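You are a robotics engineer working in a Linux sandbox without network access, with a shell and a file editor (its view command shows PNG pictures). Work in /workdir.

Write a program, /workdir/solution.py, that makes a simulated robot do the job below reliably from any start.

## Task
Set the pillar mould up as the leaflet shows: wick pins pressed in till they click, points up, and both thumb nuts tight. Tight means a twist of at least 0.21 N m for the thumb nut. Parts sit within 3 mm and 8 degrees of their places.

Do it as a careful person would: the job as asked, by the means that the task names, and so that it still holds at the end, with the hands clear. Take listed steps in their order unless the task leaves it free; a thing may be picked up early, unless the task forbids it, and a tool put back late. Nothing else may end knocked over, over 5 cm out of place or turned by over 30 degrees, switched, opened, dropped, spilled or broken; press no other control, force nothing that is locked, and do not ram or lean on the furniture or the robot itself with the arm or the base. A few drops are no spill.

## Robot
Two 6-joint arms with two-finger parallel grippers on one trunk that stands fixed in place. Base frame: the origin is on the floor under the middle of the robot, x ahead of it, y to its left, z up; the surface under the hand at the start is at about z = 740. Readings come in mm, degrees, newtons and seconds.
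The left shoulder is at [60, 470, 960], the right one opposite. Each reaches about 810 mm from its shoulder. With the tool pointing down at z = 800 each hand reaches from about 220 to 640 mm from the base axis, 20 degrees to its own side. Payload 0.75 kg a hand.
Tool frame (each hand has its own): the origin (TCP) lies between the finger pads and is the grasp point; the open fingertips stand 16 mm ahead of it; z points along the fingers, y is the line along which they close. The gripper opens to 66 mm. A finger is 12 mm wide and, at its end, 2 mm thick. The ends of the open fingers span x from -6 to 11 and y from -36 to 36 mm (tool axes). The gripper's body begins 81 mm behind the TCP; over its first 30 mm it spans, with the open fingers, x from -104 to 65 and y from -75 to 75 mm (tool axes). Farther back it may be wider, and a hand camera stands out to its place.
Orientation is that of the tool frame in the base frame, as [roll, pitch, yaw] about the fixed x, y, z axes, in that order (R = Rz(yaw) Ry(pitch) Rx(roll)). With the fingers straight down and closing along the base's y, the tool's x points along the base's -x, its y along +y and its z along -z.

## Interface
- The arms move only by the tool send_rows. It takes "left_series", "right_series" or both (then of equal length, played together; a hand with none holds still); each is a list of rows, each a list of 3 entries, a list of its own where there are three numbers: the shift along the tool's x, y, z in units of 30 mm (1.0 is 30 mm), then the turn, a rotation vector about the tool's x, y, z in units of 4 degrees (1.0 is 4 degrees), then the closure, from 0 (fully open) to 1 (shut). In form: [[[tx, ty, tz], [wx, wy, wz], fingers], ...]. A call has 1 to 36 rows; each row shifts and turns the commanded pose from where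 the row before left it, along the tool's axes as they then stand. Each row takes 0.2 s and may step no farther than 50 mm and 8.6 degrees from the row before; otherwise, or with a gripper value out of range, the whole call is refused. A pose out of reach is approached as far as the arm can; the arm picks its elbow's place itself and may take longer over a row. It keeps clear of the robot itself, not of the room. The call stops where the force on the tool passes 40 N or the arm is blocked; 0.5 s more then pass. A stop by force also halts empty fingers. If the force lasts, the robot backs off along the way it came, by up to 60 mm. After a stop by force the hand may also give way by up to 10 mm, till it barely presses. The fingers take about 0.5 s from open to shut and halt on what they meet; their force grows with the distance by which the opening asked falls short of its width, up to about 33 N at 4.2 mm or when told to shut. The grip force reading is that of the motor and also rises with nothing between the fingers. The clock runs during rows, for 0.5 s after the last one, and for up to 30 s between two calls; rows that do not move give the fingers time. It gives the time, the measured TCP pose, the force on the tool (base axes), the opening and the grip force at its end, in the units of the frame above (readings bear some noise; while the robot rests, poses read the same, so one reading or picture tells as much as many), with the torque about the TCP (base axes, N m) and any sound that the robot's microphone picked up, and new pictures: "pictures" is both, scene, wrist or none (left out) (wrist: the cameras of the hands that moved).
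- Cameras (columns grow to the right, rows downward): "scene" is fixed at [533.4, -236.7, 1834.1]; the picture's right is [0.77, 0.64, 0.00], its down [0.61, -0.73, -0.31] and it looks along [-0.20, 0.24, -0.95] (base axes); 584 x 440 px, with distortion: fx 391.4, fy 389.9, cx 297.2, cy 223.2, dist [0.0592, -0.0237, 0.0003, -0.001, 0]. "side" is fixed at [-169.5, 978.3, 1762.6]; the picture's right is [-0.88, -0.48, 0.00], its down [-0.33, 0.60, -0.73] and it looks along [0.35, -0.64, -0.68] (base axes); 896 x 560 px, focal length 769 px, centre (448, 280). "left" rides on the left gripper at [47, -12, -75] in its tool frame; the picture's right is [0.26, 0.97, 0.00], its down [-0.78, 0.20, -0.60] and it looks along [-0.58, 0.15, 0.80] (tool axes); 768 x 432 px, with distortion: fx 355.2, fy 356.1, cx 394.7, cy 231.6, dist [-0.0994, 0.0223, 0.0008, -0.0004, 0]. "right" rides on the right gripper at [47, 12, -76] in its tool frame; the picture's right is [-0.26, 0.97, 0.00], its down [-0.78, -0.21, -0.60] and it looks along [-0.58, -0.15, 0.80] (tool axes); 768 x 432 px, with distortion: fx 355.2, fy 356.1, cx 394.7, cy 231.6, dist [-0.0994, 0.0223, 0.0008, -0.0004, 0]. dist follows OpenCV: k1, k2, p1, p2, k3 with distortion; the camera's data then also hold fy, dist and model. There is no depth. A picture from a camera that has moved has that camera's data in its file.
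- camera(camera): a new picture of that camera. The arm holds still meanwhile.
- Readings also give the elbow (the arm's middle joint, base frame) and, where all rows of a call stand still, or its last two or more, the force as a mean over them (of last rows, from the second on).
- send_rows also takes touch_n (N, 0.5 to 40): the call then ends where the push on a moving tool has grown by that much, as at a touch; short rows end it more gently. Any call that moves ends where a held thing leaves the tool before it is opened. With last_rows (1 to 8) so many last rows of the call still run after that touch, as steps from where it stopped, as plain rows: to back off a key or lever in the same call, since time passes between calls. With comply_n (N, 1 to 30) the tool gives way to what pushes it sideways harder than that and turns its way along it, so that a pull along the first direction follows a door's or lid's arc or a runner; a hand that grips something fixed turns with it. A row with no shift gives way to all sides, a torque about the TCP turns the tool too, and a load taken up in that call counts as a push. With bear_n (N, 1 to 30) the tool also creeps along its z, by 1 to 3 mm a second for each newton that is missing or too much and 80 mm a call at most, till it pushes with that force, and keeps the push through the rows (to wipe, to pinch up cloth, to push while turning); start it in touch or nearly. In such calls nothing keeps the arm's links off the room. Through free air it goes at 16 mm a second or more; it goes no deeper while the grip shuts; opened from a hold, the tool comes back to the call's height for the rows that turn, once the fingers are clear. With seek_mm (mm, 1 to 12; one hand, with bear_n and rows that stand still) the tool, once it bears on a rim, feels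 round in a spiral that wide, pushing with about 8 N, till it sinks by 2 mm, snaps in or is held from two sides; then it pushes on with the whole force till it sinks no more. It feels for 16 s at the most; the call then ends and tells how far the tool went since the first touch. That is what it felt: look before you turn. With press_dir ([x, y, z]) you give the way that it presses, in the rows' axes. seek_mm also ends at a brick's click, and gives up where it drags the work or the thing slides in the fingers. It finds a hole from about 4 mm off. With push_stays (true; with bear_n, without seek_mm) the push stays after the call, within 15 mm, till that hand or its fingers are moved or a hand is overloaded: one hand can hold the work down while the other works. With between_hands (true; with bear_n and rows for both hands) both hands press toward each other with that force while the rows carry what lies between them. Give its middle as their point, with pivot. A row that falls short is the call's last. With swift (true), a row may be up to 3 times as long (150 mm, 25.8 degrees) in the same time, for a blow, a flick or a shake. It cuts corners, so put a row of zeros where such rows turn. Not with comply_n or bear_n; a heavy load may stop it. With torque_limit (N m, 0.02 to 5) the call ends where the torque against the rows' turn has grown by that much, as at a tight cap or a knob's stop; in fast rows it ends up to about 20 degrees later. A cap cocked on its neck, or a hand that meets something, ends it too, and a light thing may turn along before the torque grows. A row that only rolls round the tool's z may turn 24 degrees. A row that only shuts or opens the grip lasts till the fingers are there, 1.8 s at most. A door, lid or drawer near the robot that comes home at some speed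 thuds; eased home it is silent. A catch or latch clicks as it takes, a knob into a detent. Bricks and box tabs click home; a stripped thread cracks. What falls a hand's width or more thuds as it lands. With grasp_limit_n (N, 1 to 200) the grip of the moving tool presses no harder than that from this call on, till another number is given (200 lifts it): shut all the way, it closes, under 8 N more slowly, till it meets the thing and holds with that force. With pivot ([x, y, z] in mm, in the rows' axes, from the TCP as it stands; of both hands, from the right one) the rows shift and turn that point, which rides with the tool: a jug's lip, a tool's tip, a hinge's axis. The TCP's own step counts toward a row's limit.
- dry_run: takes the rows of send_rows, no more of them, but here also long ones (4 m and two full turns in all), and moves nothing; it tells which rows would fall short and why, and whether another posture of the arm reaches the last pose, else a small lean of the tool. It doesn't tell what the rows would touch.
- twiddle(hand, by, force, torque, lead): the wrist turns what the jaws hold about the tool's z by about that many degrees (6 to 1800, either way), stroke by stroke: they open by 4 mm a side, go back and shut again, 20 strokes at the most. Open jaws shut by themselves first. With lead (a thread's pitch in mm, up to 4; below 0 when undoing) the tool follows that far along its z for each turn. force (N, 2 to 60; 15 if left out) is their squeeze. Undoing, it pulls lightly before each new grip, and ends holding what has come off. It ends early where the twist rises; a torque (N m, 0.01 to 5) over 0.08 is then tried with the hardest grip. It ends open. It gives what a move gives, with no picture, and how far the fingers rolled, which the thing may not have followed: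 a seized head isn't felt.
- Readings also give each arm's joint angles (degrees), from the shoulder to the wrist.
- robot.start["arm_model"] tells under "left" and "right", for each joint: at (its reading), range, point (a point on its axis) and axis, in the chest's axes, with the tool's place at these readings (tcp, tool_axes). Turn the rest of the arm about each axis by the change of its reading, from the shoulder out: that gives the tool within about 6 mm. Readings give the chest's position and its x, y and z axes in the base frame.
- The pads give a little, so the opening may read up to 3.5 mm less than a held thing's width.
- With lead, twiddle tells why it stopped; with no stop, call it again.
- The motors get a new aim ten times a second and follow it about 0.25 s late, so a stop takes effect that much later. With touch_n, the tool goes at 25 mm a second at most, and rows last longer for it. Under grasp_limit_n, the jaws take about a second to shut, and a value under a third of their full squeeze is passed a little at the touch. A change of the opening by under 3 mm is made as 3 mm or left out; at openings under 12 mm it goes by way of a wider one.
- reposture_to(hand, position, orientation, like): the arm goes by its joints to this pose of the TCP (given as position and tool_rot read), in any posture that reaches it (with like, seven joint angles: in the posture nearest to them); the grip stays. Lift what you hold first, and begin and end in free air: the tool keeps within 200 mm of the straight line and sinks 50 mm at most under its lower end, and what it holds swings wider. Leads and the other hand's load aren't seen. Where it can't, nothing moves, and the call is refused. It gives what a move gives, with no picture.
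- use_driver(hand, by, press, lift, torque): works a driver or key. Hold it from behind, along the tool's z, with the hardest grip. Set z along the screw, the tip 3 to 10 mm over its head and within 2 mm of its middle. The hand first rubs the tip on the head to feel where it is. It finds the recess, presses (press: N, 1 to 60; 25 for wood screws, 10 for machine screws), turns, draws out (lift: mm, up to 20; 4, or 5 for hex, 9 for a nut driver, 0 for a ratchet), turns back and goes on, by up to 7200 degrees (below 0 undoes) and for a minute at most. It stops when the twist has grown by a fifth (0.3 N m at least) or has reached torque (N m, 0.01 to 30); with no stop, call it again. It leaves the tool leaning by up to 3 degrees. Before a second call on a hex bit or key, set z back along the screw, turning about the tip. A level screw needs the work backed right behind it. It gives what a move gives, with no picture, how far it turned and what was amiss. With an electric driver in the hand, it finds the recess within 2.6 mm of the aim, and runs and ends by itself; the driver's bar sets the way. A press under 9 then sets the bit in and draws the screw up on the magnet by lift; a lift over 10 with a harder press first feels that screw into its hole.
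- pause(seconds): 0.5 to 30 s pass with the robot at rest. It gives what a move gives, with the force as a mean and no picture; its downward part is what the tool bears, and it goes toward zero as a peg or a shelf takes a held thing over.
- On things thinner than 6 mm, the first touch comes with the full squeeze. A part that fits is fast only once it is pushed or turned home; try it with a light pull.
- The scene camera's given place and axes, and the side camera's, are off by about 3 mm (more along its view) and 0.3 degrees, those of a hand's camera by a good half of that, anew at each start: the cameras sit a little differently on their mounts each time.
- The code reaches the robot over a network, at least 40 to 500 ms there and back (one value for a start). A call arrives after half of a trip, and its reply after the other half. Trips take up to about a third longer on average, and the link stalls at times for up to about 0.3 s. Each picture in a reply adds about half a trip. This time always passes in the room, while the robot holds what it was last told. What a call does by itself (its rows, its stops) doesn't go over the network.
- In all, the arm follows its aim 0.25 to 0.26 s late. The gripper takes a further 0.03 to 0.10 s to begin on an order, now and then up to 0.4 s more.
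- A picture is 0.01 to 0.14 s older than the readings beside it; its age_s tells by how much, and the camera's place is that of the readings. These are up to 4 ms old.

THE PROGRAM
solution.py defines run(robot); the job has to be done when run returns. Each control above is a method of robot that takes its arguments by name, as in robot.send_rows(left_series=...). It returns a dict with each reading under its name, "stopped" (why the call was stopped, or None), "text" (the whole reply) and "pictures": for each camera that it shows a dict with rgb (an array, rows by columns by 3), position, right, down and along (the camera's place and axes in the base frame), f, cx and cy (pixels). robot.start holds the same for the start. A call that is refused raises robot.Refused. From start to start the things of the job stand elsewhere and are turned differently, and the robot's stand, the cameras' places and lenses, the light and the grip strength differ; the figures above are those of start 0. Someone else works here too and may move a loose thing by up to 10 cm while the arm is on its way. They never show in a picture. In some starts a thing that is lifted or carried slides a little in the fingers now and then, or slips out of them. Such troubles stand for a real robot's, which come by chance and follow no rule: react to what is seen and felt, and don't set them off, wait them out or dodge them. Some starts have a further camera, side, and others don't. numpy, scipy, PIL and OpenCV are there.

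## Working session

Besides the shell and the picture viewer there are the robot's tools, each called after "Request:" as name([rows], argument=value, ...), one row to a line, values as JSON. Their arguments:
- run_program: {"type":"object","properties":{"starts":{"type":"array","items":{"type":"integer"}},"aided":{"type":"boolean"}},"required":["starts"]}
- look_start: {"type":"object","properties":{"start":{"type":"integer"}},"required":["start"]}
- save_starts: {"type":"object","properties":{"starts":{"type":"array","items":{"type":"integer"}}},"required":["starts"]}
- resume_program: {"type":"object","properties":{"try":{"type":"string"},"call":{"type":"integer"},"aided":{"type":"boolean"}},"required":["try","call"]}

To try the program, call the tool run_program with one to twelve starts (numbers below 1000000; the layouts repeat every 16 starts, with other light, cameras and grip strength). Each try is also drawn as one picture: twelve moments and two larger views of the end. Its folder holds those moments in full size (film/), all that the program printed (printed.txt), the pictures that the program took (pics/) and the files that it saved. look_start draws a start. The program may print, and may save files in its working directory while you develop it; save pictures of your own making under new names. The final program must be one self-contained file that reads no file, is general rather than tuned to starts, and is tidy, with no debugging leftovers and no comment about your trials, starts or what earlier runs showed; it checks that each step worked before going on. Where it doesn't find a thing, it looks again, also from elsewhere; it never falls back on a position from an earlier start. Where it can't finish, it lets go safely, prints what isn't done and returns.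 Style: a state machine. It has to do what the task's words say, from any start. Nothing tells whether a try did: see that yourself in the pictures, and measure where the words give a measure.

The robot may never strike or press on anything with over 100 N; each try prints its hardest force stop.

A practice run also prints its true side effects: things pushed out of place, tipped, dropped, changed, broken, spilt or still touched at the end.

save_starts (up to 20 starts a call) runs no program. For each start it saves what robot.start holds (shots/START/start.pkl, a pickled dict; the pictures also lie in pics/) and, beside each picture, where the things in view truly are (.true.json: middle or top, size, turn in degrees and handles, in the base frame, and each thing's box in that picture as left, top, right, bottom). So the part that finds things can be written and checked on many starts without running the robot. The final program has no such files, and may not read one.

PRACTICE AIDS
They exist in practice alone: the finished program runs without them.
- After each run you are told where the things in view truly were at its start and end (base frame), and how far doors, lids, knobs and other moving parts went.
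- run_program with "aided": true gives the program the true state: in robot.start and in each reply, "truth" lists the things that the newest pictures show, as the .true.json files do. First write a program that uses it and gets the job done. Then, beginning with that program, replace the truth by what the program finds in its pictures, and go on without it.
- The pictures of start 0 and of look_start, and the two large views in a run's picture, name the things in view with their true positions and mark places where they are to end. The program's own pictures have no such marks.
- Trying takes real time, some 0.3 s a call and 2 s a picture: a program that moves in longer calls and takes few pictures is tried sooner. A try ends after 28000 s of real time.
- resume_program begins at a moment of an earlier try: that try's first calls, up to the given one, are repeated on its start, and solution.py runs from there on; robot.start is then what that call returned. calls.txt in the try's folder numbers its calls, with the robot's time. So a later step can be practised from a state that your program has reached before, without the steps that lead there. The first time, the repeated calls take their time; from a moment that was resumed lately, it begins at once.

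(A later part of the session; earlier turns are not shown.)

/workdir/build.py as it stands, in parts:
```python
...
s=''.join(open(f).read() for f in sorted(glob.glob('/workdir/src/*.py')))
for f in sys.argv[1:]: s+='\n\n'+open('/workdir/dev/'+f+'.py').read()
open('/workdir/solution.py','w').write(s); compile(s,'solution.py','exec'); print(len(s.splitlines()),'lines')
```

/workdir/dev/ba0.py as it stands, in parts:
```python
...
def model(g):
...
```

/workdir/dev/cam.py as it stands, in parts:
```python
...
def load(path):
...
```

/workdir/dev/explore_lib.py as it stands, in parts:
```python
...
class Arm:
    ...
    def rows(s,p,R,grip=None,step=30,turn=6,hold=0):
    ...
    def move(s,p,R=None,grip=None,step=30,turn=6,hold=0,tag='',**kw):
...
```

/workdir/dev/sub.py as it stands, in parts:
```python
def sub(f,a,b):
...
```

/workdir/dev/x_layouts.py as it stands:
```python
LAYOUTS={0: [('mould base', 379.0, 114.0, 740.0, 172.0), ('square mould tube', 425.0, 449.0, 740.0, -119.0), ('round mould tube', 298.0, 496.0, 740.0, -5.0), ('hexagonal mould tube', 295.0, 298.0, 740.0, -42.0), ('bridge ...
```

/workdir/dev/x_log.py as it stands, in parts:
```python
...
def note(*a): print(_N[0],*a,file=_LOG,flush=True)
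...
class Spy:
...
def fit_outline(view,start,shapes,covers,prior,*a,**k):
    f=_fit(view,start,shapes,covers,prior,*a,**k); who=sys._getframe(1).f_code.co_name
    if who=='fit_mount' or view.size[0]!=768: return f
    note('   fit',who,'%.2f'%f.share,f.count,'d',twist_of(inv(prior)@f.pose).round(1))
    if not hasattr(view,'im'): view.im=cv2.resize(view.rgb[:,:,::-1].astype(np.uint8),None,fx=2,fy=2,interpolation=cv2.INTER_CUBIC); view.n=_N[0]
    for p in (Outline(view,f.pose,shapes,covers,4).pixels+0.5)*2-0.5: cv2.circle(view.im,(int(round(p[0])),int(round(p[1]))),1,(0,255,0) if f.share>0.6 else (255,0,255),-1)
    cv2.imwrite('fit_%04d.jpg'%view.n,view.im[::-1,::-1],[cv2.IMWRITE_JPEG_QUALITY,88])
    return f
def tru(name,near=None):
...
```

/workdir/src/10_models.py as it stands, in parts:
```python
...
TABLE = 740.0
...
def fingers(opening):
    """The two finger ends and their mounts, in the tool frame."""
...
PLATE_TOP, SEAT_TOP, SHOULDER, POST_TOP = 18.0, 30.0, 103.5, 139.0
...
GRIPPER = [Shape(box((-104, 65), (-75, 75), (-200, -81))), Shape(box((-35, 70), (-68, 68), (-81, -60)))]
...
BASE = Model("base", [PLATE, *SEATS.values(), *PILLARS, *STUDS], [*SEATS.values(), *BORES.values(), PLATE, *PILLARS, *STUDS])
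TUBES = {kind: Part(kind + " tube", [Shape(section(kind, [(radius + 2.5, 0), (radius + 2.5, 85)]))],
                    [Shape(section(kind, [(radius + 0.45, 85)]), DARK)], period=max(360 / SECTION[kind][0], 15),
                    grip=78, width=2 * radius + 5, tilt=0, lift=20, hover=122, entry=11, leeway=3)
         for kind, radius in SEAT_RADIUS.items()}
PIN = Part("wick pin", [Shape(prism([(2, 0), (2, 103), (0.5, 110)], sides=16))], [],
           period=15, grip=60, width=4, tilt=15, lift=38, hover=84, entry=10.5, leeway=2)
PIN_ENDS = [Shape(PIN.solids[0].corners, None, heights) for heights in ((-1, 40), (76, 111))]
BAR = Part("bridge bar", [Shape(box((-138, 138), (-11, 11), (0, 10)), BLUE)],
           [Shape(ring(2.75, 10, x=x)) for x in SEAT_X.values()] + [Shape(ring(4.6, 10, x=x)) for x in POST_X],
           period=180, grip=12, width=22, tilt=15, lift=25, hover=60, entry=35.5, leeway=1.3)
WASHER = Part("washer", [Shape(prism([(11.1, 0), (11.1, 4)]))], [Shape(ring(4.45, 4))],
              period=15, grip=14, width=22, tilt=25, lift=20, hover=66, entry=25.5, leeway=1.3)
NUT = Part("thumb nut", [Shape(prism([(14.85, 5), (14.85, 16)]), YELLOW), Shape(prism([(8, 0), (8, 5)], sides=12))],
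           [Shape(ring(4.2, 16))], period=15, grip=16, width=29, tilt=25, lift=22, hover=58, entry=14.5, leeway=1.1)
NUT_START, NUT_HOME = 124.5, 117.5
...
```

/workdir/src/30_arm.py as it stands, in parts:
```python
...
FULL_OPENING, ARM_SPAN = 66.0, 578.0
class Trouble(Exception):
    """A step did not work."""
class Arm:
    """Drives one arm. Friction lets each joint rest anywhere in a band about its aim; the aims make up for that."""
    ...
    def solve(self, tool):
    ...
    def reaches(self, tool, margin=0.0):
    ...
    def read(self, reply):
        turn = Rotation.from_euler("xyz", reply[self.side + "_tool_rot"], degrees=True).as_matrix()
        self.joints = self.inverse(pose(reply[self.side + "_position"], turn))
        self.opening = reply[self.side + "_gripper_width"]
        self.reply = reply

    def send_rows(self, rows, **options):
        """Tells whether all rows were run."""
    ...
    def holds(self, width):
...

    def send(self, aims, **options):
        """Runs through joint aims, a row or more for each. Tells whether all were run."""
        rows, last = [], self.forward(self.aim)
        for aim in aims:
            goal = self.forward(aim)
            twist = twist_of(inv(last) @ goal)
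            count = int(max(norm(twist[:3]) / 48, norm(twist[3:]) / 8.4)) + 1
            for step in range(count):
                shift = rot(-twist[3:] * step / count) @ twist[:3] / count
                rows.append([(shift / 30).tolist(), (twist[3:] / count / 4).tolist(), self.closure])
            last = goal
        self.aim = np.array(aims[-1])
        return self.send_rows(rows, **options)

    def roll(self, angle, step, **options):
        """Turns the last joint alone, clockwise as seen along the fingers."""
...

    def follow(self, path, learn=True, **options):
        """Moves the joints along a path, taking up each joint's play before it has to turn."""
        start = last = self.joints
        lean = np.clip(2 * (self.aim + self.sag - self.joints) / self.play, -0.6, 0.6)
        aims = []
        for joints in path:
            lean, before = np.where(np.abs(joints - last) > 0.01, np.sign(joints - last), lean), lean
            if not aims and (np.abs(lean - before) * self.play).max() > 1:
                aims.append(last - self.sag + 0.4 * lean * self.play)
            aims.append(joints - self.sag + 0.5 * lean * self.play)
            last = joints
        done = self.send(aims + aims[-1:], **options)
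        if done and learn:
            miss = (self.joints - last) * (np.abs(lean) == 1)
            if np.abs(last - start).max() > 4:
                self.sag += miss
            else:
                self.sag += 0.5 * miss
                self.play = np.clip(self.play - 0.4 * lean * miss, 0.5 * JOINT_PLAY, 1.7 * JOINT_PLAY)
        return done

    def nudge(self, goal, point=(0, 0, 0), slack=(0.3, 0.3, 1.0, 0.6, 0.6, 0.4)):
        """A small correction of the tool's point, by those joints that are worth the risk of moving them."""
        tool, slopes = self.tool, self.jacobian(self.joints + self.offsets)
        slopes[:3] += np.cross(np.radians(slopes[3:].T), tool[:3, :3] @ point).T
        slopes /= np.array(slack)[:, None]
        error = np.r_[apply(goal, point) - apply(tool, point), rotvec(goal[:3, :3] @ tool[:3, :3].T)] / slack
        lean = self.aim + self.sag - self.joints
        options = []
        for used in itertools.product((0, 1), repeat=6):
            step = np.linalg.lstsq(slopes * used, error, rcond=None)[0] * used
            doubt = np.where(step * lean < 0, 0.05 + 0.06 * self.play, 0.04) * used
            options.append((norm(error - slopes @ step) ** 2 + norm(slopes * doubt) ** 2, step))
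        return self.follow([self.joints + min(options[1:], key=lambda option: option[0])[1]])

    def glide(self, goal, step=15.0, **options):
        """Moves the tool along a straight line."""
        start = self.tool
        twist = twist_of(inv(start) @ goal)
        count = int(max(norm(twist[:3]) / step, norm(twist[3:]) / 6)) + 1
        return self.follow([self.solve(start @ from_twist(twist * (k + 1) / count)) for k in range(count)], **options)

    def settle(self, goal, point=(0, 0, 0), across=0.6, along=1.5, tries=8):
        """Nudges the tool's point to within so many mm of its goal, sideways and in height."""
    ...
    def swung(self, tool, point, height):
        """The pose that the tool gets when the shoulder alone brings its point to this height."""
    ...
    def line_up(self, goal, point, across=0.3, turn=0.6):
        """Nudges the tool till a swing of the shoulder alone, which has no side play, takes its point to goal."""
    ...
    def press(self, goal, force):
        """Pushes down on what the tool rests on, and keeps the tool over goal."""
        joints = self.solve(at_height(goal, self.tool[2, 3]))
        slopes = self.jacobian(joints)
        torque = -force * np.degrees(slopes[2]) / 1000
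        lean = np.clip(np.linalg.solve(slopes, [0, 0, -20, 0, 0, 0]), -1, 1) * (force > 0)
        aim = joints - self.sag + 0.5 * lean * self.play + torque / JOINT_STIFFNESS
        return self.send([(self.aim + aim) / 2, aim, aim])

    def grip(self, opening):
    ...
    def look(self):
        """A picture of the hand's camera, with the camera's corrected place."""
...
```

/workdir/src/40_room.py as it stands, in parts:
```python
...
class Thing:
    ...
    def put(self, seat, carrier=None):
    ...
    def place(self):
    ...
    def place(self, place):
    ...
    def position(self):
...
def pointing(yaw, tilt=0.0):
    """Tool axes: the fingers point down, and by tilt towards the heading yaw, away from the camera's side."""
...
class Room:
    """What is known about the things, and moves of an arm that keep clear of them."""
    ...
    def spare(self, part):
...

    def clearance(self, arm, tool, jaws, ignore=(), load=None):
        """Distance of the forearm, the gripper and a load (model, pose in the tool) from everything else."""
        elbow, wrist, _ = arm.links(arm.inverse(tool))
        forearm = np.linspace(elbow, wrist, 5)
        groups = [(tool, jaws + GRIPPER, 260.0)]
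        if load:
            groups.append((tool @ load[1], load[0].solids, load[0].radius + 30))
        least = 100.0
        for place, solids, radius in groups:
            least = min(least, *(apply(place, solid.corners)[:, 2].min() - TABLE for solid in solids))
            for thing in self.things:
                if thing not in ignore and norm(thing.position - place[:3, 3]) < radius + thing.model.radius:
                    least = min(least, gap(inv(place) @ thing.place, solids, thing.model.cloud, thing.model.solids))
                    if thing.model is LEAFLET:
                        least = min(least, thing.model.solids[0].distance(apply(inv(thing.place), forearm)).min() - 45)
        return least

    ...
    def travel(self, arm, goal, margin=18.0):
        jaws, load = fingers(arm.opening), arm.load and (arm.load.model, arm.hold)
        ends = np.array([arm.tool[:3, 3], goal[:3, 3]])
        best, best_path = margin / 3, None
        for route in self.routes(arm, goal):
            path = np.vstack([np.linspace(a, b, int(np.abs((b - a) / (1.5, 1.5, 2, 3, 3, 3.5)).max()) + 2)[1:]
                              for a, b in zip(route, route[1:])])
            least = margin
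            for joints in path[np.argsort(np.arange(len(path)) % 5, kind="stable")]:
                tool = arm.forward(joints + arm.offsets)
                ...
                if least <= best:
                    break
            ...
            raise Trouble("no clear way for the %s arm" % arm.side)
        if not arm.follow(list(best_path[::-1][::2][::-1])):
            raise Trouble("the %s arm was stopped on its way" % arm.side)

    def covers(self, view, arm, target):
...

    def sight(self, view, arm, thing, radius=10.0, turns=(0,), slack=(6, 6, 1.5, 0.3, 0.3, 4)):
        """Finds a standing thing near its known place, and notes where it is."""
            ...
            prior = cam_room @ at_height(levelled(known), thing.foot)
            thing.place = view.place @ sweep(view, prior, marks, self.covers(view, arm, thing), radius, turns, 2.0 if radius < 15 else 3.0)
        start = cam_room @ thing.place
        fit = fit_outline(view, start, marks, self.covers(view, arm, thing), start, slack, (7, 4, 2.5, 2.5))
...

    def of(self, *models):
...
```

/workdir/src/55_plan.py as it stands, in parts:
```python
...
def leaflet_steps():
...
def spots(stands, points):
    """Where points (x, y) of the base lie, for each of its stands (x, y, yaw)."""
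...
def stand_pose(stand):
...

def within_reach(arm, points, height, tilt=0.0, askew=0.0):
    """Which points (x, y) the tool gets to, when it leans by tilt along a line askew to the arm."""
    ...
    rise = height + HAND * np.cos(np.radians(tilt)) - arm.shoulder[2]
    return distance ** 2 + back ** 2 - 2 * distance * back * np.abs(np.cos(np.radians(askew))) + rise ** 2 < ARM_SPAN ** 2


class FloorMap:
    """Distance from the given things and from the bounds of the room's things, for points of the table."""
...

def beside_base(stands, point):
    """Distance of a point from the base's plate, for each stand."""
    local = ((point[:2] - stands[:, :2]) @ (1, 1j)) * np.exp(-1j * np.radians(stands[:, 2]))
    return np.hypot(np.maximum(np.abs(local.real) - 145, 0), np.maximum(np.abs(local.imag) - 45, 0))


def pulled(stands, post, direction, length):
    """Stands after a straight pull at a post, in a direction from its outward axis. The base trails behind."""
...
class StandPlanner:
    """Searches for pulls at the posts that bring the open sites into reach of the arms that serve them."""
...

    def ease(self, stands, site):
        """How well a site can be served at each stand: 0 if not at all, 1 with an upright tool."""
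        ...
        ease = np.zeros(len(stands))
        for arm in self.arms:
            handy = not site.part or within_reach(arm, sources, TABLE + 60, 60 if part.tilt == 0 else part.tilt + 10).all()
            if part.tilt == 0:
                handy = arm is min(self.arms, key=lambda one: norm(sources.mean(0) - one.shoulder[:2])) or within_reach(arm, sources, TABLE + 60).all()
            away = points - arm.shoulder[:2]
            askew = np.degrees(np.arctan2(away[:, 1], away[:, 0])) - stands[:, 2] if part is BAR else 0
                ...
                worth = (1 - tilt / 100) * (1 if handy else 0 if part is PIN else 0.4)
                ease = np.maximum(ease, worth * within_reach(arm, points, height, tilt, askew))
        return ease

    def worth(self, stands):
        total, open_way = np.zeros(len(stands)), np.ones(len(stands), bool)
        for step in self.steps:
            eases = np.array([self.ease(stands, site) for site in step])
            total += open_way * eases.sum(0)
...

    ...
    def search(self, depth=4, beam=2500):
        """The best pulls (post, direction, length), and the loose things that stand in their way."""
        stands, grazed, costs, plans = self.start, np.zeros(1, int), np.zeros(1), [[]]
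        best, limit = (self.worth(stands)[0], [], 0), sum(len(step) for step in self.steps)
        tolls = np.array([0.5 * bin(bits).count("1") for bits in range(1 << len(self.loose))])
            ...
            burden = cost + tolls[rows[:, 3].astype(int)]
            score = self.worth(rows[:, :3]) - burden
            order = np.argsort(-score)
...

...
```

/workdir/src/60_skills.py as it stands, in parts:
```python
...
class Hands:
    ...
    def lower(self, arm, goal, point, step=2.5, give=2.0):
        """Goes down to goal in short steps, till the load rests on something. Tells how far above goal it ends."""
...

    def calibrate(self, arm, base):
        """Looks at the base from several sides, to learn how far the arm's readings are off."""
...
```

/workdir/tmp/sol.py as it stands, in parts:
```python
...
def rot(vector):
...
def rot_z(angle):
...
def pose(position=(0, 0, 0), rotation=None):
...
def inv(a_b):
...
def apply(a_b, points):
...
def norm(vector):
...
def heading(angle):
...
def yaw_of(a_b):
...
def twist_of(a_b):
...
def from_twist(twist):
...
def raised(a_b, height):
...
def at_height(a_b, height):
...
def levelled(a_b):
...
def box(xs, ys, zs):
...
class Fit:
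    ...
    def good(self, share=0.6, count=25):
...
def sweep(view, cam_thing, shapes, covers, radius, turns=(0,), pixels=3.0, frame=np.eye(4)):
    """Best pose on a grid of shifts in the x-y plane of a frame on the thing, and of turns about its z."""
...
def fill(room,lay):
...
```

View /workdir/tmp/a.png

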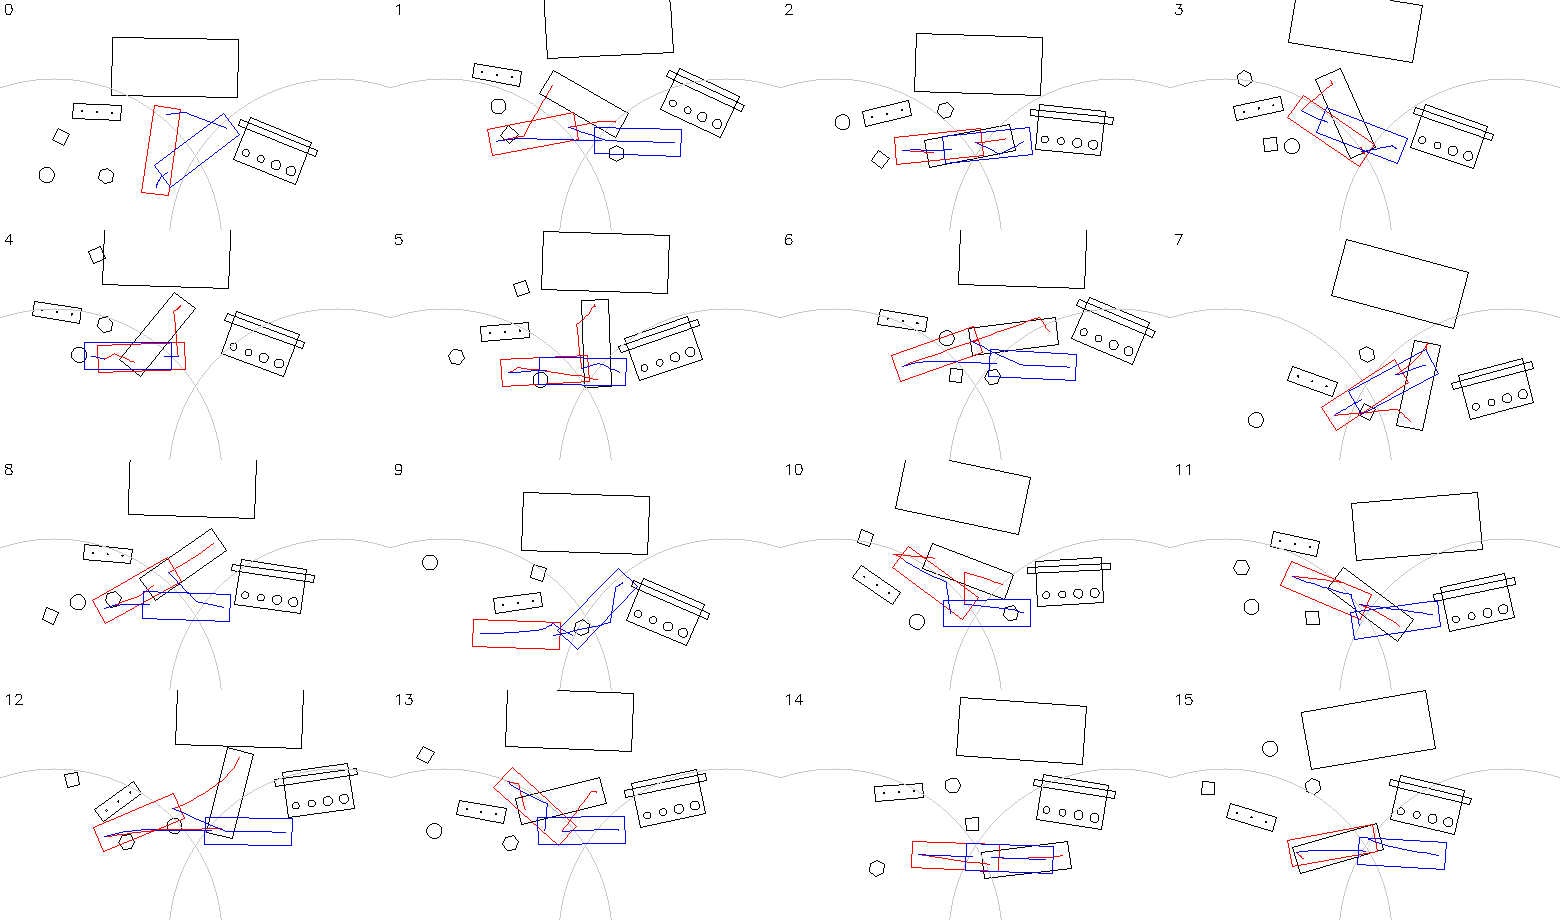

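```bash
cd /workdir && python3 - <<'E'
import sys; sys.path.insert(0,'dev')
from sub import sub
sub('src/10_models.py','grip=12, width=22, tilt=15','grip=12, width=22, tilt=25')
sub('src/10_models.py','width=22, tilt=25, lift=20','width=22, tilt=40, lift=20')
sub('src/10_models.py','width=29, tilt=25','width=29, tilt=40')
sub('src/55_plan.py','''def within_reach(arm, points, height, tilt=0.0, askew=0.0):''','''def within_reach(arm, points, height, tilt=0.0, askew=0.0, spare=0.0):''')
sub('src/55_plan.py','''< ARM_SPAN ** 2''','''< (ARM_SPAN - spare) ** 2''')
sub('src/55_plan.py','''def ease(self, stands, site):''','''def ease(self, stands, site, spare=0.0):''')
sub('src/55_plan.py','''        for arm in self.arms:
            handy = not site.part or within_reach(arm, sources, TABLE + 60, 60 if part.tilt == 0 else part.tilt + 10).all()
            if part.tilt == 0:
                handy = arm is min(self.arms, key=lambda one: norm(sources.mean(0) - one.shoulder[:2])) or within_reach(arm, sources, TABLE + 60).all()
''','''        for arm in self.arms:
            handy = not site.part or np.all((sources[:, 1] * arm.mirror < 0) | within_reach(arm, sources, TABLE + 120))
''')
sub('src/55_plan.py','height, tilt, askew))','height, tilt, askew, spare))')
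sub('src/55_plan.py','def worth(self, stands):','def worth(self, stands, spare):')
sub('src/55_plan.py','self.ease(stands, site) for','self.ease(stands, site, spare) for')
sub('src/55_plan.py','self.worth(stands)[0]','self.worth(stands, 0)[0]')
sub('src/55_plan.py','self.worth(rows[:, :3]) - burden','(self.worth(rows[:, :3], 4) + self.worth(rows[:, :3], 14)) / 2 - burden')
sub('src/30_arm.py','''        self.aim = np.array(aims[-1])
        return self.send_rows(rows, **options)
''','''        self.aim = np.array(aims[-1])
        if not self.send_rows(rows):
            raise Trouble("the %s arm was stopped" % self.side)
''')
sub('src/30_arm.py','''    def send(self, aims, **options):
        """Runs through joint aims, a row or more for each. Tells whether all were run."""''','''    def send(self, aims):
        """Runs through joint aims, a row or more for each."""''')
sub('src/30_arm.py','def follow(self, path, learn=True, **options):','def follow(self, path, learn=True):')
sub('src/30_arm.py','''        done = self.send(aims + aims[-1:], **options)
        if done and learn:''','''        self.send(aims + aims[-1:])
        if learn:''')
sub('src/30_arm.py','''        return done
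''','')
s=open('src/30_arm.py').read().replace('return self.follow(','self.follow(').replace('return self.send([','self.send([').replace('step=15.0, **options','step=15.0, learn=True').replace('for k in range(count)], **options)','for k in range(count)], learn)'); open('src/30_arm.py','w').write(s)
sub('src/40_room.py','''        if not arm.follow(list(best_path[::-1][::2][::-1])):
            raise Trouble("the %s arm was stopped on its way" % arm.side)
''','''        arm.follow(list(best_path[::-1][::2][::-1]))
''')
s=open('src/60_skills.py').read(); cal=s[s.index('    def calibrate('):]
open('src/60_skills.py','w').write('''

# ---------------------------------------------------------------- picking, placing, pulling and tightening

TILTS = (0, 5, 10, 15, 20, 25, 30, 35, 40, 45)
LOOK_HEIGHT, TIGHT = 45.0, 0.42


def rest_pose(arm, swing=0.0):
    return pose(arm.shoulder + 175 * heading(swing * arm.mirror) + (0, 0, 100), pointing(swing * arm.mirror))


def pinch(height, yaw, tilt):
    """The tool's pose when the middle of its pads is at this height on the z axis."""
    axes = pointing(yaw, tilt)
    return pose(np.array([0, 0, height]) - axes @ (2, 0, 8), axes)


def jaw_gap(width):
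    return min(width + 22, FULL_OPENING)


class Move:
    """How an arm carries a thing. The tool's poses in the thing's frame: before the grip, after it, and at the goal."""

    def __init__(self, arm, thing, take, held, leave):
        self.arm, self.thing, self.take, self.held = arm, thing, take, held
        self.spin = leave @ inv(held)


class Hands:
    """What the two arms can do with the things in the room."""

    def __init__(self, robot):
        self.robot, self.room = robot, Room()
        self.arms = self.left, self.right = Arm(robot, "left"), Arm(robot, "right")

    def park(self, arm):
        if norm(arm.tool[:3, 3] - rest_pose(arm)[:3, 3]) > 60:
            self.room.travel(arm, rest_pose(arm))

    def travel(self, arm, goal):
        self.park(self.left if arm is self.right else self.right)
        self.room.travel(arm, goal)

    def nearest_arms(self, point):
        return sorted(self.arms, key=lambda arm: norm(point[:2] - arm.shoulder[:2]))

    def best_yaw(self, arm, thing, place, tilt, opening, lift, skew=0.0):
        """The tool's best yaw for holding the thing at place, clear of the others and in reach up to lift, or None."""
        options, jaws, part = [], fingers(opening), thing.model
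        for yaw in np.arange(30 if part is TUBES["hexagonal"] else 0, 360, part.period):
            tool = place @ pinch(part.grip - 8, yaw + skew, tilt)
            if arm.reaches(tool, 2) and arm.reaches(raised(tool, lift), 1.5):
                space = min(self.room.clearance(arm, raised(tool, up), jaws, [thing], table=False) for up in (0, lift / 2, lift))
                if space > (1 if part is not WASHER else -4):
                    options.append((60 / np.clip(space, 1, 20) + (arm.solve(tool)[5] / 70) ** 2, yaw))
        return min(options)[1] if options else None

    def takes(self, arm, thing, tilts):
        """Ways to take a thing, as (yaw, tilt, skew), the most upright first. A tube turns by skew as the jaws shut."""
        skews = {90: (0, 10, -10, 20, -20), 60: (0, 8, -8)}.get(thing.model.period, (0,))
        for tilt in tilts:
            for skew in skews if tilt > 40 else (0,):
                yaw = self.best_yaw(arm, thing, levelled(thing.place), tilt, jaw_gap(thing.model.width), LOOK_HEIGHT, skew)
                if yaw is not None:
                    yield yaw, tilt, skew
                    break

    def plan(self, arm, thing, takes, goal, lift):
        """The first of the takes that also lets the arm bring the thing down to goal from lift above it, or None."""
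        height = thing.model.grip - 8
        for yaw, tilt, skew in takes:
            last = self.best_yaw(arm, thing, goal, tilt, thing.model.width + 10, lift)
            if last is not None:
                return Move(arm, thing, pinch(height, yaw + skew, tilt), pinch(height, yaw, tilt), pinch(height, last, tilt))
        return None

    def sight(self, arm, thing, view=None, **how):
        """Finds a thing near its known place with the hand's camera."""
        view = view or arm.look()
        if thing.model is PIN:
            covers, prior = self.room.covers(view, arm, thing), inv(view.place) @ thing.place
            start = sweep(view, prior, PIN.marks, covers, 4, pixels=2.0)
            fit = fit_outline(view, start, PIN.marks, covers, prior, (1.5, 1.5, 1, 2, 2, 0.01), (9, 6, 4, 2.5), pose((0, 0, 26)))
            if fit.good():
                thing.place = view.place @ fit.pose
        else:
            fit = self.room.sight(view, arm, thing, **how)
        if not fit.good():
            raise Trouble("the %s is not where it was" % thing.model.name)

    def check_hold(self, arm, view):
        """Finds how the load sits between the fingers."""
        covers, marks = self.room.covers(view, arm, arm.load), arm.load.model.marks
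        if arm.load.model is PIN:
            covers, marks = [], PIN_ENDS
        prior, pads = inv(arm.mount) @ arm.hold, inv(arm.hold) @ pose((2, 0, 10), rot((90, 0, 0)))
        start = sweep(view, prior, marks, covers, 4, (0, -2, 2), 2.0, pads)
        fit = fit_outline(view, start, marks, covers, prior, (2, 1, 0.3, 0.2, 0.2, 3), (7, 4, 2.5, 2.5), pads)
        if fit.good(0.5, 15):
            arm.hold = arm.mount @ fit.pose
        return fit

    def pick(self, move):
        arm, thing, part = move.arm, move.thing, move.thing.model
        arm.grip(FULL_OPENING)
        self.travel(arm, raised(levelled(thing.place) @ move.take, LOOK_HEIGHT))
        view = arm.look()
        if part is PIN:
            self.sight(arm, thing.carrier, view)
        self.sight(arm, thing, view)
        arm.closure = 1 - jaw_gap(part.width) / FULL_OPENING
        above = raised(levelled(thing.place) @ move.take, 28)
        arm.glide(above, 8)
        arm.settle(above, across=1.5, along=3)
        self.sight(arm, thing)
        arm.glide(raised(thing.place @ move.take, 3), 6)
        arm.settle(thing.place @ move.take, across=0.8, along=1.0)
        arm.grip(0)
        if not arm.holds(part.width):
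            raise Trouble("the fingers missed the %s" % part.name)
        arm.load = thing
        arm.hold = from_twist(twist_of(inv(arm.tool) @ thing.place @ move.take) * (1, 0, 1, 0, 1, 0)) @ inv(move.held)
        arm.glide(pose(thing.place[:3, 2] * part.lift) @ arm.tool, 5)

    def let_go(self, arm, rise):
        width = arm.load.model.width
        arm.press(arm.tool, 0)
        arm.grip(width + 10)
        arm.glide(raised(arm.tool, rise), 8)

    def enter(self, arm, door):
        """Brings the load's foot to door and some way through it. Tells whether it went in."""
        part, foot, goal = arm.load.model, arm.hold[:3, 3], door @ inv(arm.hold)
        arm.glide(arm.swung(goal, foot, door[2, 3] + 7), 3)
        arm.line_up(goal, foot, part.leeway / 3.5, 0.2 if part is BAR else 0.8)
        arm.follow([arm.solve(arm.swung(arm.tool, foot, door[2, 3] + height)) for height in (2, 0, -1.5)], False)
        arm.glide(raised(goal, -6), 2, False)
        if arm.tool[2, 3] > goal[2, 3] - 4:
            arm.press(goal, 1)
        return arm.tool[2, 3] < goal[2, 3] - 4

    def fit(self, arm, base, seat):
        """Sets the load on its seat on the base."""
        part = arm.load.model
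        for offset in ((0, 0), (0, 0), (1, 0), (-1, 0), (0, 1), (0, -1), (2, 0), (-2, 0)):
            self.travel(arm, raised(levelled(base.place) @ seat, part.hover) @ inv(arm.hold))
            view = arm.look()
            self.check_hold(arm, view)
            self.sight(arm, base, view)
            shift = pose(rot_z(yaw_of(arm.tool)) @ (*offset, 0) * part.leeway)
            arm.glide(raised(shift @ base.place @ seat, part.entry + 16) @ inv(arm.hold), 6)
            view = arm.look()
            self.check_hold(arm, view)
            self.sight(arm, base, view, radius=0, slack=(0.7, 0.7, 0.3, 0.05, 0.05, 0.2))
            if self.enter(arm, raised(shift @ base.place @ seat, part.entry)):
                break
            arm.glide(raised(arm.tool, 10), 3)
        else:
            raise Trouble("the %s would not go on" % part.name)
        home = at_height(arm.tool, (base.place @ seat @ inv(arm.hold))[2, 3])
        if part is PIN:
            self.click(arm, home)
        else:
            arm.glide(raised(home, 2.5 if part is WASHER else 0.5), 3, False)
            if arm.tool[2, 3] > home[2, 3] + 6:
                raise Trouble("the %s jammed" % part.name)
        arm.load.put(seat, base)
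        self.let_go(arm, max(POST_TOP - seat[2, 3] - part.grip + 25, 30))

    def click(self, arm, home):
        for force in range(2, 15, 2):
            arm.press(home, force)
            if "heard" in arm.reply["text"]:
                return
            if arm.tool[2, 3] < home[2, 3] - 8:
                break
        raise Trouble("the wick pin did not click")

    def pull(self, base, post, direction, length):
        """Slides the base by one of its posts."""
        def path(height, yaw, tilt):
            start = np.array([[*base.position[:2], yaw_of(base.place)]])
            return [stand_pose(pulled(start, post, direction, part)[0]) @ pose((post, 0, 0)) @ pinch(height, yaw, tilt)
                    for part in np.linspace(0, length + 3, int(length / 7) + 2)]

        nuts = [nut for nut in self.room.of(NUT) if nut.carrier is base and abs(nut.seat[0, 3] - post) < 10]
        handles = [(nuts[0].seat[2, 3] + 9, NUT.width)] if nuts else [(78, 17.8), (129, 8)]
        options = []
        for arm, (height, width), tilt, yaw in itertools.product(self.arms, handles, (0, 15, 30, 45), range(0, 360, 20)):
            tools, rise = path(height, yaw, tilt), POST_TOP + 25 - height
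            checks = [raised(tools[0], rise), raised(tools[-1], rise), tools[0], tools[len(tools) // 2], tools[-1]]
            if all(arm.reaches(tool, 2) for tool in checks) and np.ptp([arm.solve(tool)[5] for tool in checks]) < 150:
                jaws, riders = fingers(width + 18), [thing for thing in self.room.things if base in (thing, thing.carrier)]
                space = min(self.room.clearance(arm, tools[0], jaws, [base] + nuts),
                            *(self.room.clearance(arm, tool, jaws, riders) - 10 for tool in checks))
                if space > 2:
                    cost = tilt / 15 + height / 30 + (arm.solve(checks[3])[5] / 70) ** 2 + 10 / min(space, 10)
                    options.append((cost, arm, width, rise, (height, yaw, tilt)))
        if not options:
            return False
        _, arm, width, rise, grasp = min(options, key=lambda option: option[0])
        arm.grip(FULL_OPENING)
        self.travel(arm, raised(path(*grasp)[0], rise))
        self.sight(arm, base)
        tools = path(*grasp)
        arm.grip(width + 18)
        arm.settle(raised(tools[0], rise), across=2.5, along=5)
        arm.glide(raised(tools[0], 2), 8)
        arm.settle(tools[0], across=1.2, along=2)
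        arm.grip(0)
        for first in range(1, len(tools), 6):
            if not arm.holds(width) or norm(arm.tool[:3, 3] - tools[first - 1][:3, 3]) > 16:
                break
            arm.follow([arm.solve(tool) for tool in tools[first:first + 6]], False)
        arm.press(arm.tool, 0)
        base.place = at_height(levelled(arm.tool @ inv(tools[0]) @ base.place), TABLE)
        arm.grip(width + 18)
        arm.glide(raised(arm.tool, rise), 8)
        arm.grip(FULL_OPENING)
        self.sight(arm, base, radius=12, turns=range(-12, 13, 2), pivot=pose((post, 0, 0)))
        return True

    def free_roll(self, arm, nut):
        """The longest run of tool poses round a nut that is in reach and clear, in the clockwise order."""
        tools = [levelled(nut.place) @ pose((0, 0, NUT.grip), pointing(yaw)) for yaw in range(0, 360, 10)]
        tools.sort(key=lambda tool: arm.mirror * arm.solve(tool)[5])
        riders = [thing for thing in self.room.things if nut.carrier in (thing, thing.carrier)]
        runs = itertools.groupby(tools, lambda tool: arm.reaches(raised(tool, 30), 1.5) and abs(arm.solve(tool)[5]) < 158
                                 and self.room.clearance(arm, tool, [], riders) > 20)
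        return max([list(run) for clear, run in runs if clear], key=len, default=[])

    def tighten(self, arm, nut):
        """Screws a nut down, stroke by stroke, till the wrist bears the twist that is wanted."""
        tools = self.free_roll(arm, nut)
        stroke, axes = 10.0 * (len(tools) - 1), tools[0][:3, :3]
        arm.grip(FULL_OPENING)
        self.travel(arm, raised(tools[0], 30))
        view = arm.look()
        self.room.sight(view, arm, nut.carrier)
        self.sight(arm, nut, view)
        arm.grip(NUT.width + 14)
        goal = pose(nut.position + (0, 0, NUT.grip + 1), axes)
        arm.glide(raised(goal, 3), 6)
        arm.settle(goal)
        first = arm.joints[5]
        for _ in range(int(3600 / stroke)):
            arm.grip(0)
            if not arm.holds(NUT.width):
                raise Trouble("the fingers missed the thumb nut")
            arm.press(arm.tool, 1)
            free = arm.roll(stroke - 20, 10, torque_limit=0.15)
            twists = [arm.twist]
            while (not free or twists[0] > 0.15) and min(twists[-2:]) < TIGHT and arm.mirror * (arm.joints[5] - first) < stroke:
                arm.roll(2, 1.1)
                twists.append(arm.twist)
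            arm.press(arm.tool, 0)
            arm.grip(NUT.width + 14)
            if len(twists) > 1 and min(twists[-2:]) >= TIGHT:
                arm.glide(raised(arm.tool, 35), 8)
                nut.put(at_height(nut.seat, NUT_HOME), nut.carrier)
                return
            arm.roll(arm.mirror * (first - arm.joints[5]), 23)
        raise Trouble("the thumb nut did not get tight")

'''+cal)
sub('src/30_arm.py','''        self.reply = reply
''','''        self.twist, self.reply = reply[self.side + "_wrist_torque"][2], reply
''')
sub('src/40_room.py','ignore=(), load=None):','ignore=(), load=None, table=True):')
sub('src/40_room.py','''            least = min(least, *(apply(place, solid.corners)[:, 2].min() - TABLE for solid in solids))''','''            least = min(least, *(apply(place, solid.corners)[:, 2].min() - TABLE for solid in (solids if table else GRIPPER)))''')
sub('src/40_room.py','slack=(6, 6, 1.5, 0.3, 0.3, 4)):','slack=(6, 6, 1.5, 0.3, 0.3, 4), pivot=np.eye(4)):')
sub('src/40_room.py','''radius, turns, 2.0 if radius < 15 else 3.0)''','''radius, turns,
                                             2.0 if radius < 15 else 3.0, pivot)''')
E
cat > src/80_job.py <<'E'


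# ---------------------------------------------------------------- the job

class State(enum.Enum):
    SURVEY, CALIBRATE, CHOOSE, PULL, PICK, FIT, SET_DOWN, TIGHTEN, RECOVER, FINISH, DONE = range(11)


class Job:
    """The state machine. Each state is a method of the same name that returns the next state."""

    def __init__(self, robot):
        self.robot, self.hands, self.steps = robot, Hands(robot), leaflet_steps()
        self.room, self.base = self.hands.room, None
        self.site = self.move = self.spot = self.next_pull = None
        self.choices_left, self.troubles_left = 60, 12

    def run(self):
        state = State.SURVEY
        while state is not State.DONE:
            try:
                state = getattr(self, state.name.lower())()
            except (Trouble, self.robot.Refused) as trouble:
                print("%s: %s" % (state.name.lower(), trouble))
                self.troubles_left -= 1
                state = State.DONE if state is State.FINISH else State.RECOVER if self.troubles_left > 0 else State.FINISH

    def calibrate(self):
        for arm in self.hands.arms:
            if not self.hands.calibrate(arm, self.base):
                raise Trouble("the %s camera did not find the base" % arm.side)
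        return State.CHOOSE

    def open_steps(self):
        """The open sites of the steps that are done at one stand of the base."""
        steps = [[site for site in step if not site.done] for step in self.steps]
        return list(filter(None, steps[:2])) or list(filter(None, steps[2:]))

    def choose(self):
        steps = self.open_steps()
        self.choices_left -= 1
        if not steps or self.choices_left < 0:
            return State.FINISH
        planner = StandPlanner(self.room, self.hands.arms, steps)
        pulls, in_the_way = planner.search()
        track = planner.track(pulls)
        if in_the_way:
            return self.relay(in_the_way, track)
        if pulls:
            self.next_pull = pulls[0]
            return State.PULL
        sites = [site for site in steps[0] if planner.ease(track, site)[0]] or steps[0]
        if not sites[0].part:
            self.site = sites[0]
            return State.TIGHTEN
        for tilt, self.site in itertools.product(TILTS, sites):
            goal = self.base.place @ self.site.seat
            for thing, arm in itertools.product(self.room.spare(self.site.part), self.hands.arms):
                if tilt <= thing.model.tilt + 15:
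                    self.move = self.hands.plan(arm, thing, self.hands.takes(arm, thing, [tilt]), goal, thing.model.hover)
                    if self.move:
                        return State.PICK
        return self.relay([thing for site in sites for thing in self.room.spare(site.part) if thing.model is not PIN], track)

    def relay(self, things, track):
        """Plans to set one of the things down, off the base's track and handy for the arm that is to fit it."""
        self.site = None
        for thing in things:
            part = thing.model
            site = next(site for step in self.steps for site in step if site.part is part and not site.done)
            fitter = self.hands.nearest_arms(spots(track[-1:], [site.seat[:2, 3]])[0, 0])[0]
            floor = FloorMap(self.room, [other for other in self.room.things if not other.carrier and other is not thing])
            stands = box(np.arange(200, 700, 20), np.arange(-600, 601, 20), np.arange(0, part.period, 30))
            outline = spots(stands, part.cloud[::len(part.cloud) // 24, :2])
            space = np.min([floor(outline).min(1)] + [beside_base(stand[None], outline).min(1) for stand in track], axis=0)
            score = np.minimum(space, 60) - np.linalg.norm(stands[:, :2] - thing.position[:2], axis=1) / 15
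            usable = (space > 18) & within_reach(fitter, stands[:, :2], TABLE + 130, spare=15)
            takes = {arm: list(self.hands.takes(arm, thing, (0, 10, 20, 30, 40, 50, 60, 70)))[:4] for arm in self.hands.arms}
            for stand in stands[usable][np.argsort(-score[usable])][:150]:
                for arm in self.hands.nearest_arms(thing.position):
                    self.spot, self.move = stand_pose(stand), self.hands.plan(arm, thing, takes[arm], stand_pose(stand), 35)
                    if self.move and self.hands.best_yaw(fitter, thing, self.spot, 0, FULL_OPENING, LOOK_HEIGHT) is not None:
                        return State.PICK
        raise Trouble("no way to go on was found")

    def pull(self):
        post, direction, length = self.next_pull
        if not any(self.hands.pull(self.base, post, direction, length * share) for share in (1, 0.7, 0.4)):
            raise Trouble("the base's post is out of reach")
        return State.CHOOSE

    def pick(self):
        self.hands.pick(self.move)
        return State.FIT if self.site else State.SET_DOWN

    def fit(self):
        self.hands.fit(self.move.arm, self.base, self.site.seat @ self.move.spin)
        self.site.done = True
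        return State.CHOOSE

    def set_down(self):
        self.hands.set_down(self.move.arm, self.spot @ self.move.spin)
        return State.CHOOSE

    def tighten(self):
        nut = min((nut for nut in self.room.of(NUT) if nut.carrier is self.base), key=lambda nut: norm(nut.seat[:3, 3] - self.site.seat[:3, 3]))
        arms = [arm for arm in self.hands.nearest_arms(nut.position) if len(self.hands.free_roll(arm, nut)) > 8]
        if not arms:
            raise Trouble("no hand can turn the thumb nut")
        self.hands.tighten(arms[0], nut)
        self.site.done = True
        return State.CHOOSE

    def recover(self):
        return State.FINISH

    def finish(self):
        for step in self.steps:
            for site in step:
                if not site.done:
                    print("not done:", site.part.name if site.part else "tightening a thumb nut")
        for arm in self.hands.arms:
            self.hands.park(arm)
        return State.DONE


def run(robot):
    Job(robot).run()
E
python3 - <<'E'
import sys; sys.path.insert(0,'/workdir/dev')
from sub import sub
sub('src/55_plan.py','''def beside_base(stands, point):
    """Distance of a point from the base's plate, for each stand."""
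    local = ((point[:2] - stands''','''def beside_base(stands, points):
    """Distance from the base's plate, of a point for each stand or of many points for one stand."""
    local = ((points[..., :2] - stands''')
sub('src/60_skills.py','''    def enter(self''','''    def set_down(self, arm, spot):
        thing = arm.load
        self.travel(arm, raised(spot, 35) @ inv(arm.hold))
        self.check_hold(arm, arm.look())
        goal = spot @ inv(arm.hold)
        arm.glide(raised(goal, 8), 6)
        arm.settle(raised(goal, 8), across=3, along=2)
        arm.glide(raised(goal, 2 if thing.model is WASHER else 0), 2, False)
        arm.press(goal, 1)
        thing.put(at_height(levelled(arm.tool @ arm.hold), TABLE))
        self.let_go(arm, 35)
        self.sight(arm, thing)

    def enter(self''')
E
cat > dev/x_aided.py <<'E'
def _survey(self):
    seen=self.robot.start['truth']
    lay=max(LAYOUTS.values(),key=lambda L:sum((t['name'],t['centre'][0],t['centre'][1]) in [l[:3] for l in L] for t in seen))
    fill(self.room,lay); self.base=self.room.of(BASE)[0]
    for A in self.hands.arms: self.hands.park(A)
    for c in self.robot.start['pictures']:
        if c in('scene','side'): pickle.dump(self.robot.camera(camera=c)['pictures'][c],open(c+'.pkl','wb'))
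    return State.CALIBRATE
Job.survey=_survey
E
cat >> dev/x_log.py <<'E'
def _traced(cls,name,show):
    f=getattr(cls,name)
    def wrapped(s,*a,**k):
        r=f(s,*a,**k); note('##',name,*show(s,r,*a)); return r
    setattr(cls,name,wrapped)
def _tilt(g): return round(float(np.degrees(np.arccos(-g[2,2]))))
_traced(Job,'choose',lambda s,r:(r.name,s.next_pull and np.array(s.next_pull)) if r.name=='PULL' else (r.name,s.move.arm.side,s.move.thing.model.name,'tilt',_tilt(s.move.take),s.site.seat[0,3] if s.site else s.spot[:2,3]) if r.name=='PICK' else (r.name,))
_traced(Hands,'enter',lambda s,r,arm,door:(arm.load.model.name,r,'tilt',_tilt(arm.tool),rot_z(-yaw_of(arm.tool))@((arm.tool@arm.hold)[:3,3]-door[:3,3])))
_traced(Hands,'pull',lambda s,r,base,*a:(r,base.position,'%.1f'%yaw_of(base.place),tru('base')))
def run(robot):
    Job(Spy(robot)).run()
E
sed -i "s/if who=='fit_mount' or/if who=='fit_mount' or/" dev/x_log.py
python3 build.py x_layouts x_log x_setup x_aided
```

```text
1467 lines
```

Request:
run_program(starts=[2,14], aided=true)

```text
start 2: the program ran to its end; ended at 300 s after 151 calls; force stops 0; side effects: mould pin is still touched; picture: runs/020_start2/film.png
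truly, at the start (base frame, mm): mould base middle [396.0, 19.0, 809.0], turned -79.0 degrees; square mould tube middle [350.0, 318.0, 782.0], turned 143.0 degrees; round mould tube middle [474.0, 443.0, 782.0], turned 93.0 degrees; hexagonal mould tube middle [514.0, 101.0, 782.0], turned 15.0 degrees; bridge bar middle [493.0, -321.0, 771.0], turned -96.0 degrees; washer middle [417.0, -231.0, 764.0], turned -96.0 degrees; washer middle [411.0, -285.0, 764.0], turned -96.0 degrees; wick pin middle [490.0, 342.0, 803.0], turned -77.0 degrees; wick pin middle [502.0, 294.0, 803.0], turned -77.0 degrees; wick pin middle [513.0, 245.0, 803.0], turned -77.0 degrees; thumb nut middle [405.0, -339.0, 770.0], turned -96.0 degrees; thumb nut middle [399.0, -392.0, 770.0], turned -96.0 degrees; pin block middle [503.0, 295.0, 757.0], turned -77.0 degrees; parts board middle [448.0, -316.0, 753.0], turned -96.0 degrees
truly, at the end (base frame, mm): mould base middle [385.0, 115.0, 809.0], turned -88.0 degrees; square mould tube middle [350.0, 318.0, 782.0], turned 143.0 degrees; round mould tube middle [474.0, 443.0, 782.0], turned 93.0 degrees; hexagonal mould tube middle [514.0, 101.0, 782.0], turned 15.0 degrees; bridge bar middle [493.0, -321.0, 771.0], turned -96.0 degrees; washer middle [417.0, -231.0, 764.0], turned -96.0 degrees; washer middle [411.0, -285.0, 764.0], turned -96.0 degrees; wick pin middle [237.0, 471.0, 1057.0], turned 16.0 degrees; wick pin middle [502.0, 294.0, 803.0], turned -77.0 degrees; wick pin middle [513.0, 245.0, 803.0], turned -77.0 degrees; thumb nut middle [405.0, -339.0, 770.0], turned -96.0 degrees; thumb nut middle [399.0, -392.0, 770.0], turned -96.0 degrees; parts board middle [448.0, -316.0, 753.0], turned -96.0 degrees; pin block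 middle [503.0, 295.0, 757.0], turned -77.0 degrees
fit: the wick pin would not go on
not done: wick pin
not done: wick pin
not done: wick pin
not done: square tube
not done: round tube
not done: hexagonal tube
not done: bridge bar
not done: washer
not done: washer
not done: thumb nut
not done: thumb nut
not done: tightening a thumb nut
not done: tightening a thumb nut

start 14: the program ran to its end; ended at 488 s after 319 calls; force stops 0; side effects: mould hexagonal is still touched; picture: runs/020_start14/film.png
truly, at the start (base frame, mm): mould base middle [314.0, -169.0, 809.0], turned 97.0 degrees; square mould tube middle [434.0, 11.0, 782.0], turned -178.0 degrees; round mould tube middle [563.0, 76.0, 782.0], turned -54.0 degrees; hexagonal mould tube middle [288.0, 329.0, 782.0], turned -97.0 degrees; bridge bar middle [552.0, -330.0, 771.0], turned -99.0 degrees; washer middle [481.0, -236.0, 764.0], turned -99.0 degrees; washer middle [473.0, -290.0, 764.0], turned -99.0 degrees; wick pin middle [537.0, 304.0, 803.0], turned -86.0 degrees; wick pin middle [540.0, 254.0, 803.0], turned -86.0 degrees; wick pin middle [543.0, 204.0, 803.0], turned -86.0 degrees; thumb nut middle [464.0, -343.0, 770.0], turned -99.0 degrees; thumb nut middle [456.0, -396.0, 770.0], turned -99.0 degrees; pin block middle [541.0, 255.0, 757.0], turned -86.0 degrees; parts board middle [508.0, -323.0, 753.0], turned -99.0 degrees; leaflet middle [746.0, -153.0, 873.0], turned -94.0 degrees
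truly, at the end (base frame, mm): mould base middle [330.0, 86.0, 809.0], turned 81.0 degrees; square mould tube middle [434.0, 11.0, 782.0], turned -178.0 degrees; round mould tube middle [563.0, 76.0, 782.0], turned -54.0 degrees; hexagonal mould tube middle [342.0, 154.0, 821.0], turned -159.0 degrees; bridge bar middle [552.0, -330.0, 771.0], turned -99.0 degrees; washer middle [481.0, -236.0, 764.0], turned -99.0 degrees; washer middle [473.0, -290.0, 764.0], turned -99.0 degrees; wick pin middle [319.0, 15.0, 813.0], turned -83.0 degrees; wick pin middle [330.0, 86.0, 813.0], turned -50.0 degrees; wick pin middle [341.0, 157.0, 813.0], turned 37.0 degrees; thumb nut middle [464.0, -343.0, 770.0], turned -99.0 degrees; thumb nut middle [456.0, -396.0, 770.0], turned -99.0 degrees; pin block middle [540.0, 255.0, 757.0], turned -87.0 degrees; parts board middle [508.0, -323.0, 753.0], turned -99.0 degrees
fit: no clear way for the left arm
not done: square tube
not done: round tube
not done: hexagonal tube
not done: bridge bar
not done: washer
not done: washer
not done: thumb nut
not done: thumb nut
not done: tightening a thumb nut
not done: tightening a thumb nut
finish: no clear way for the left arm
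```

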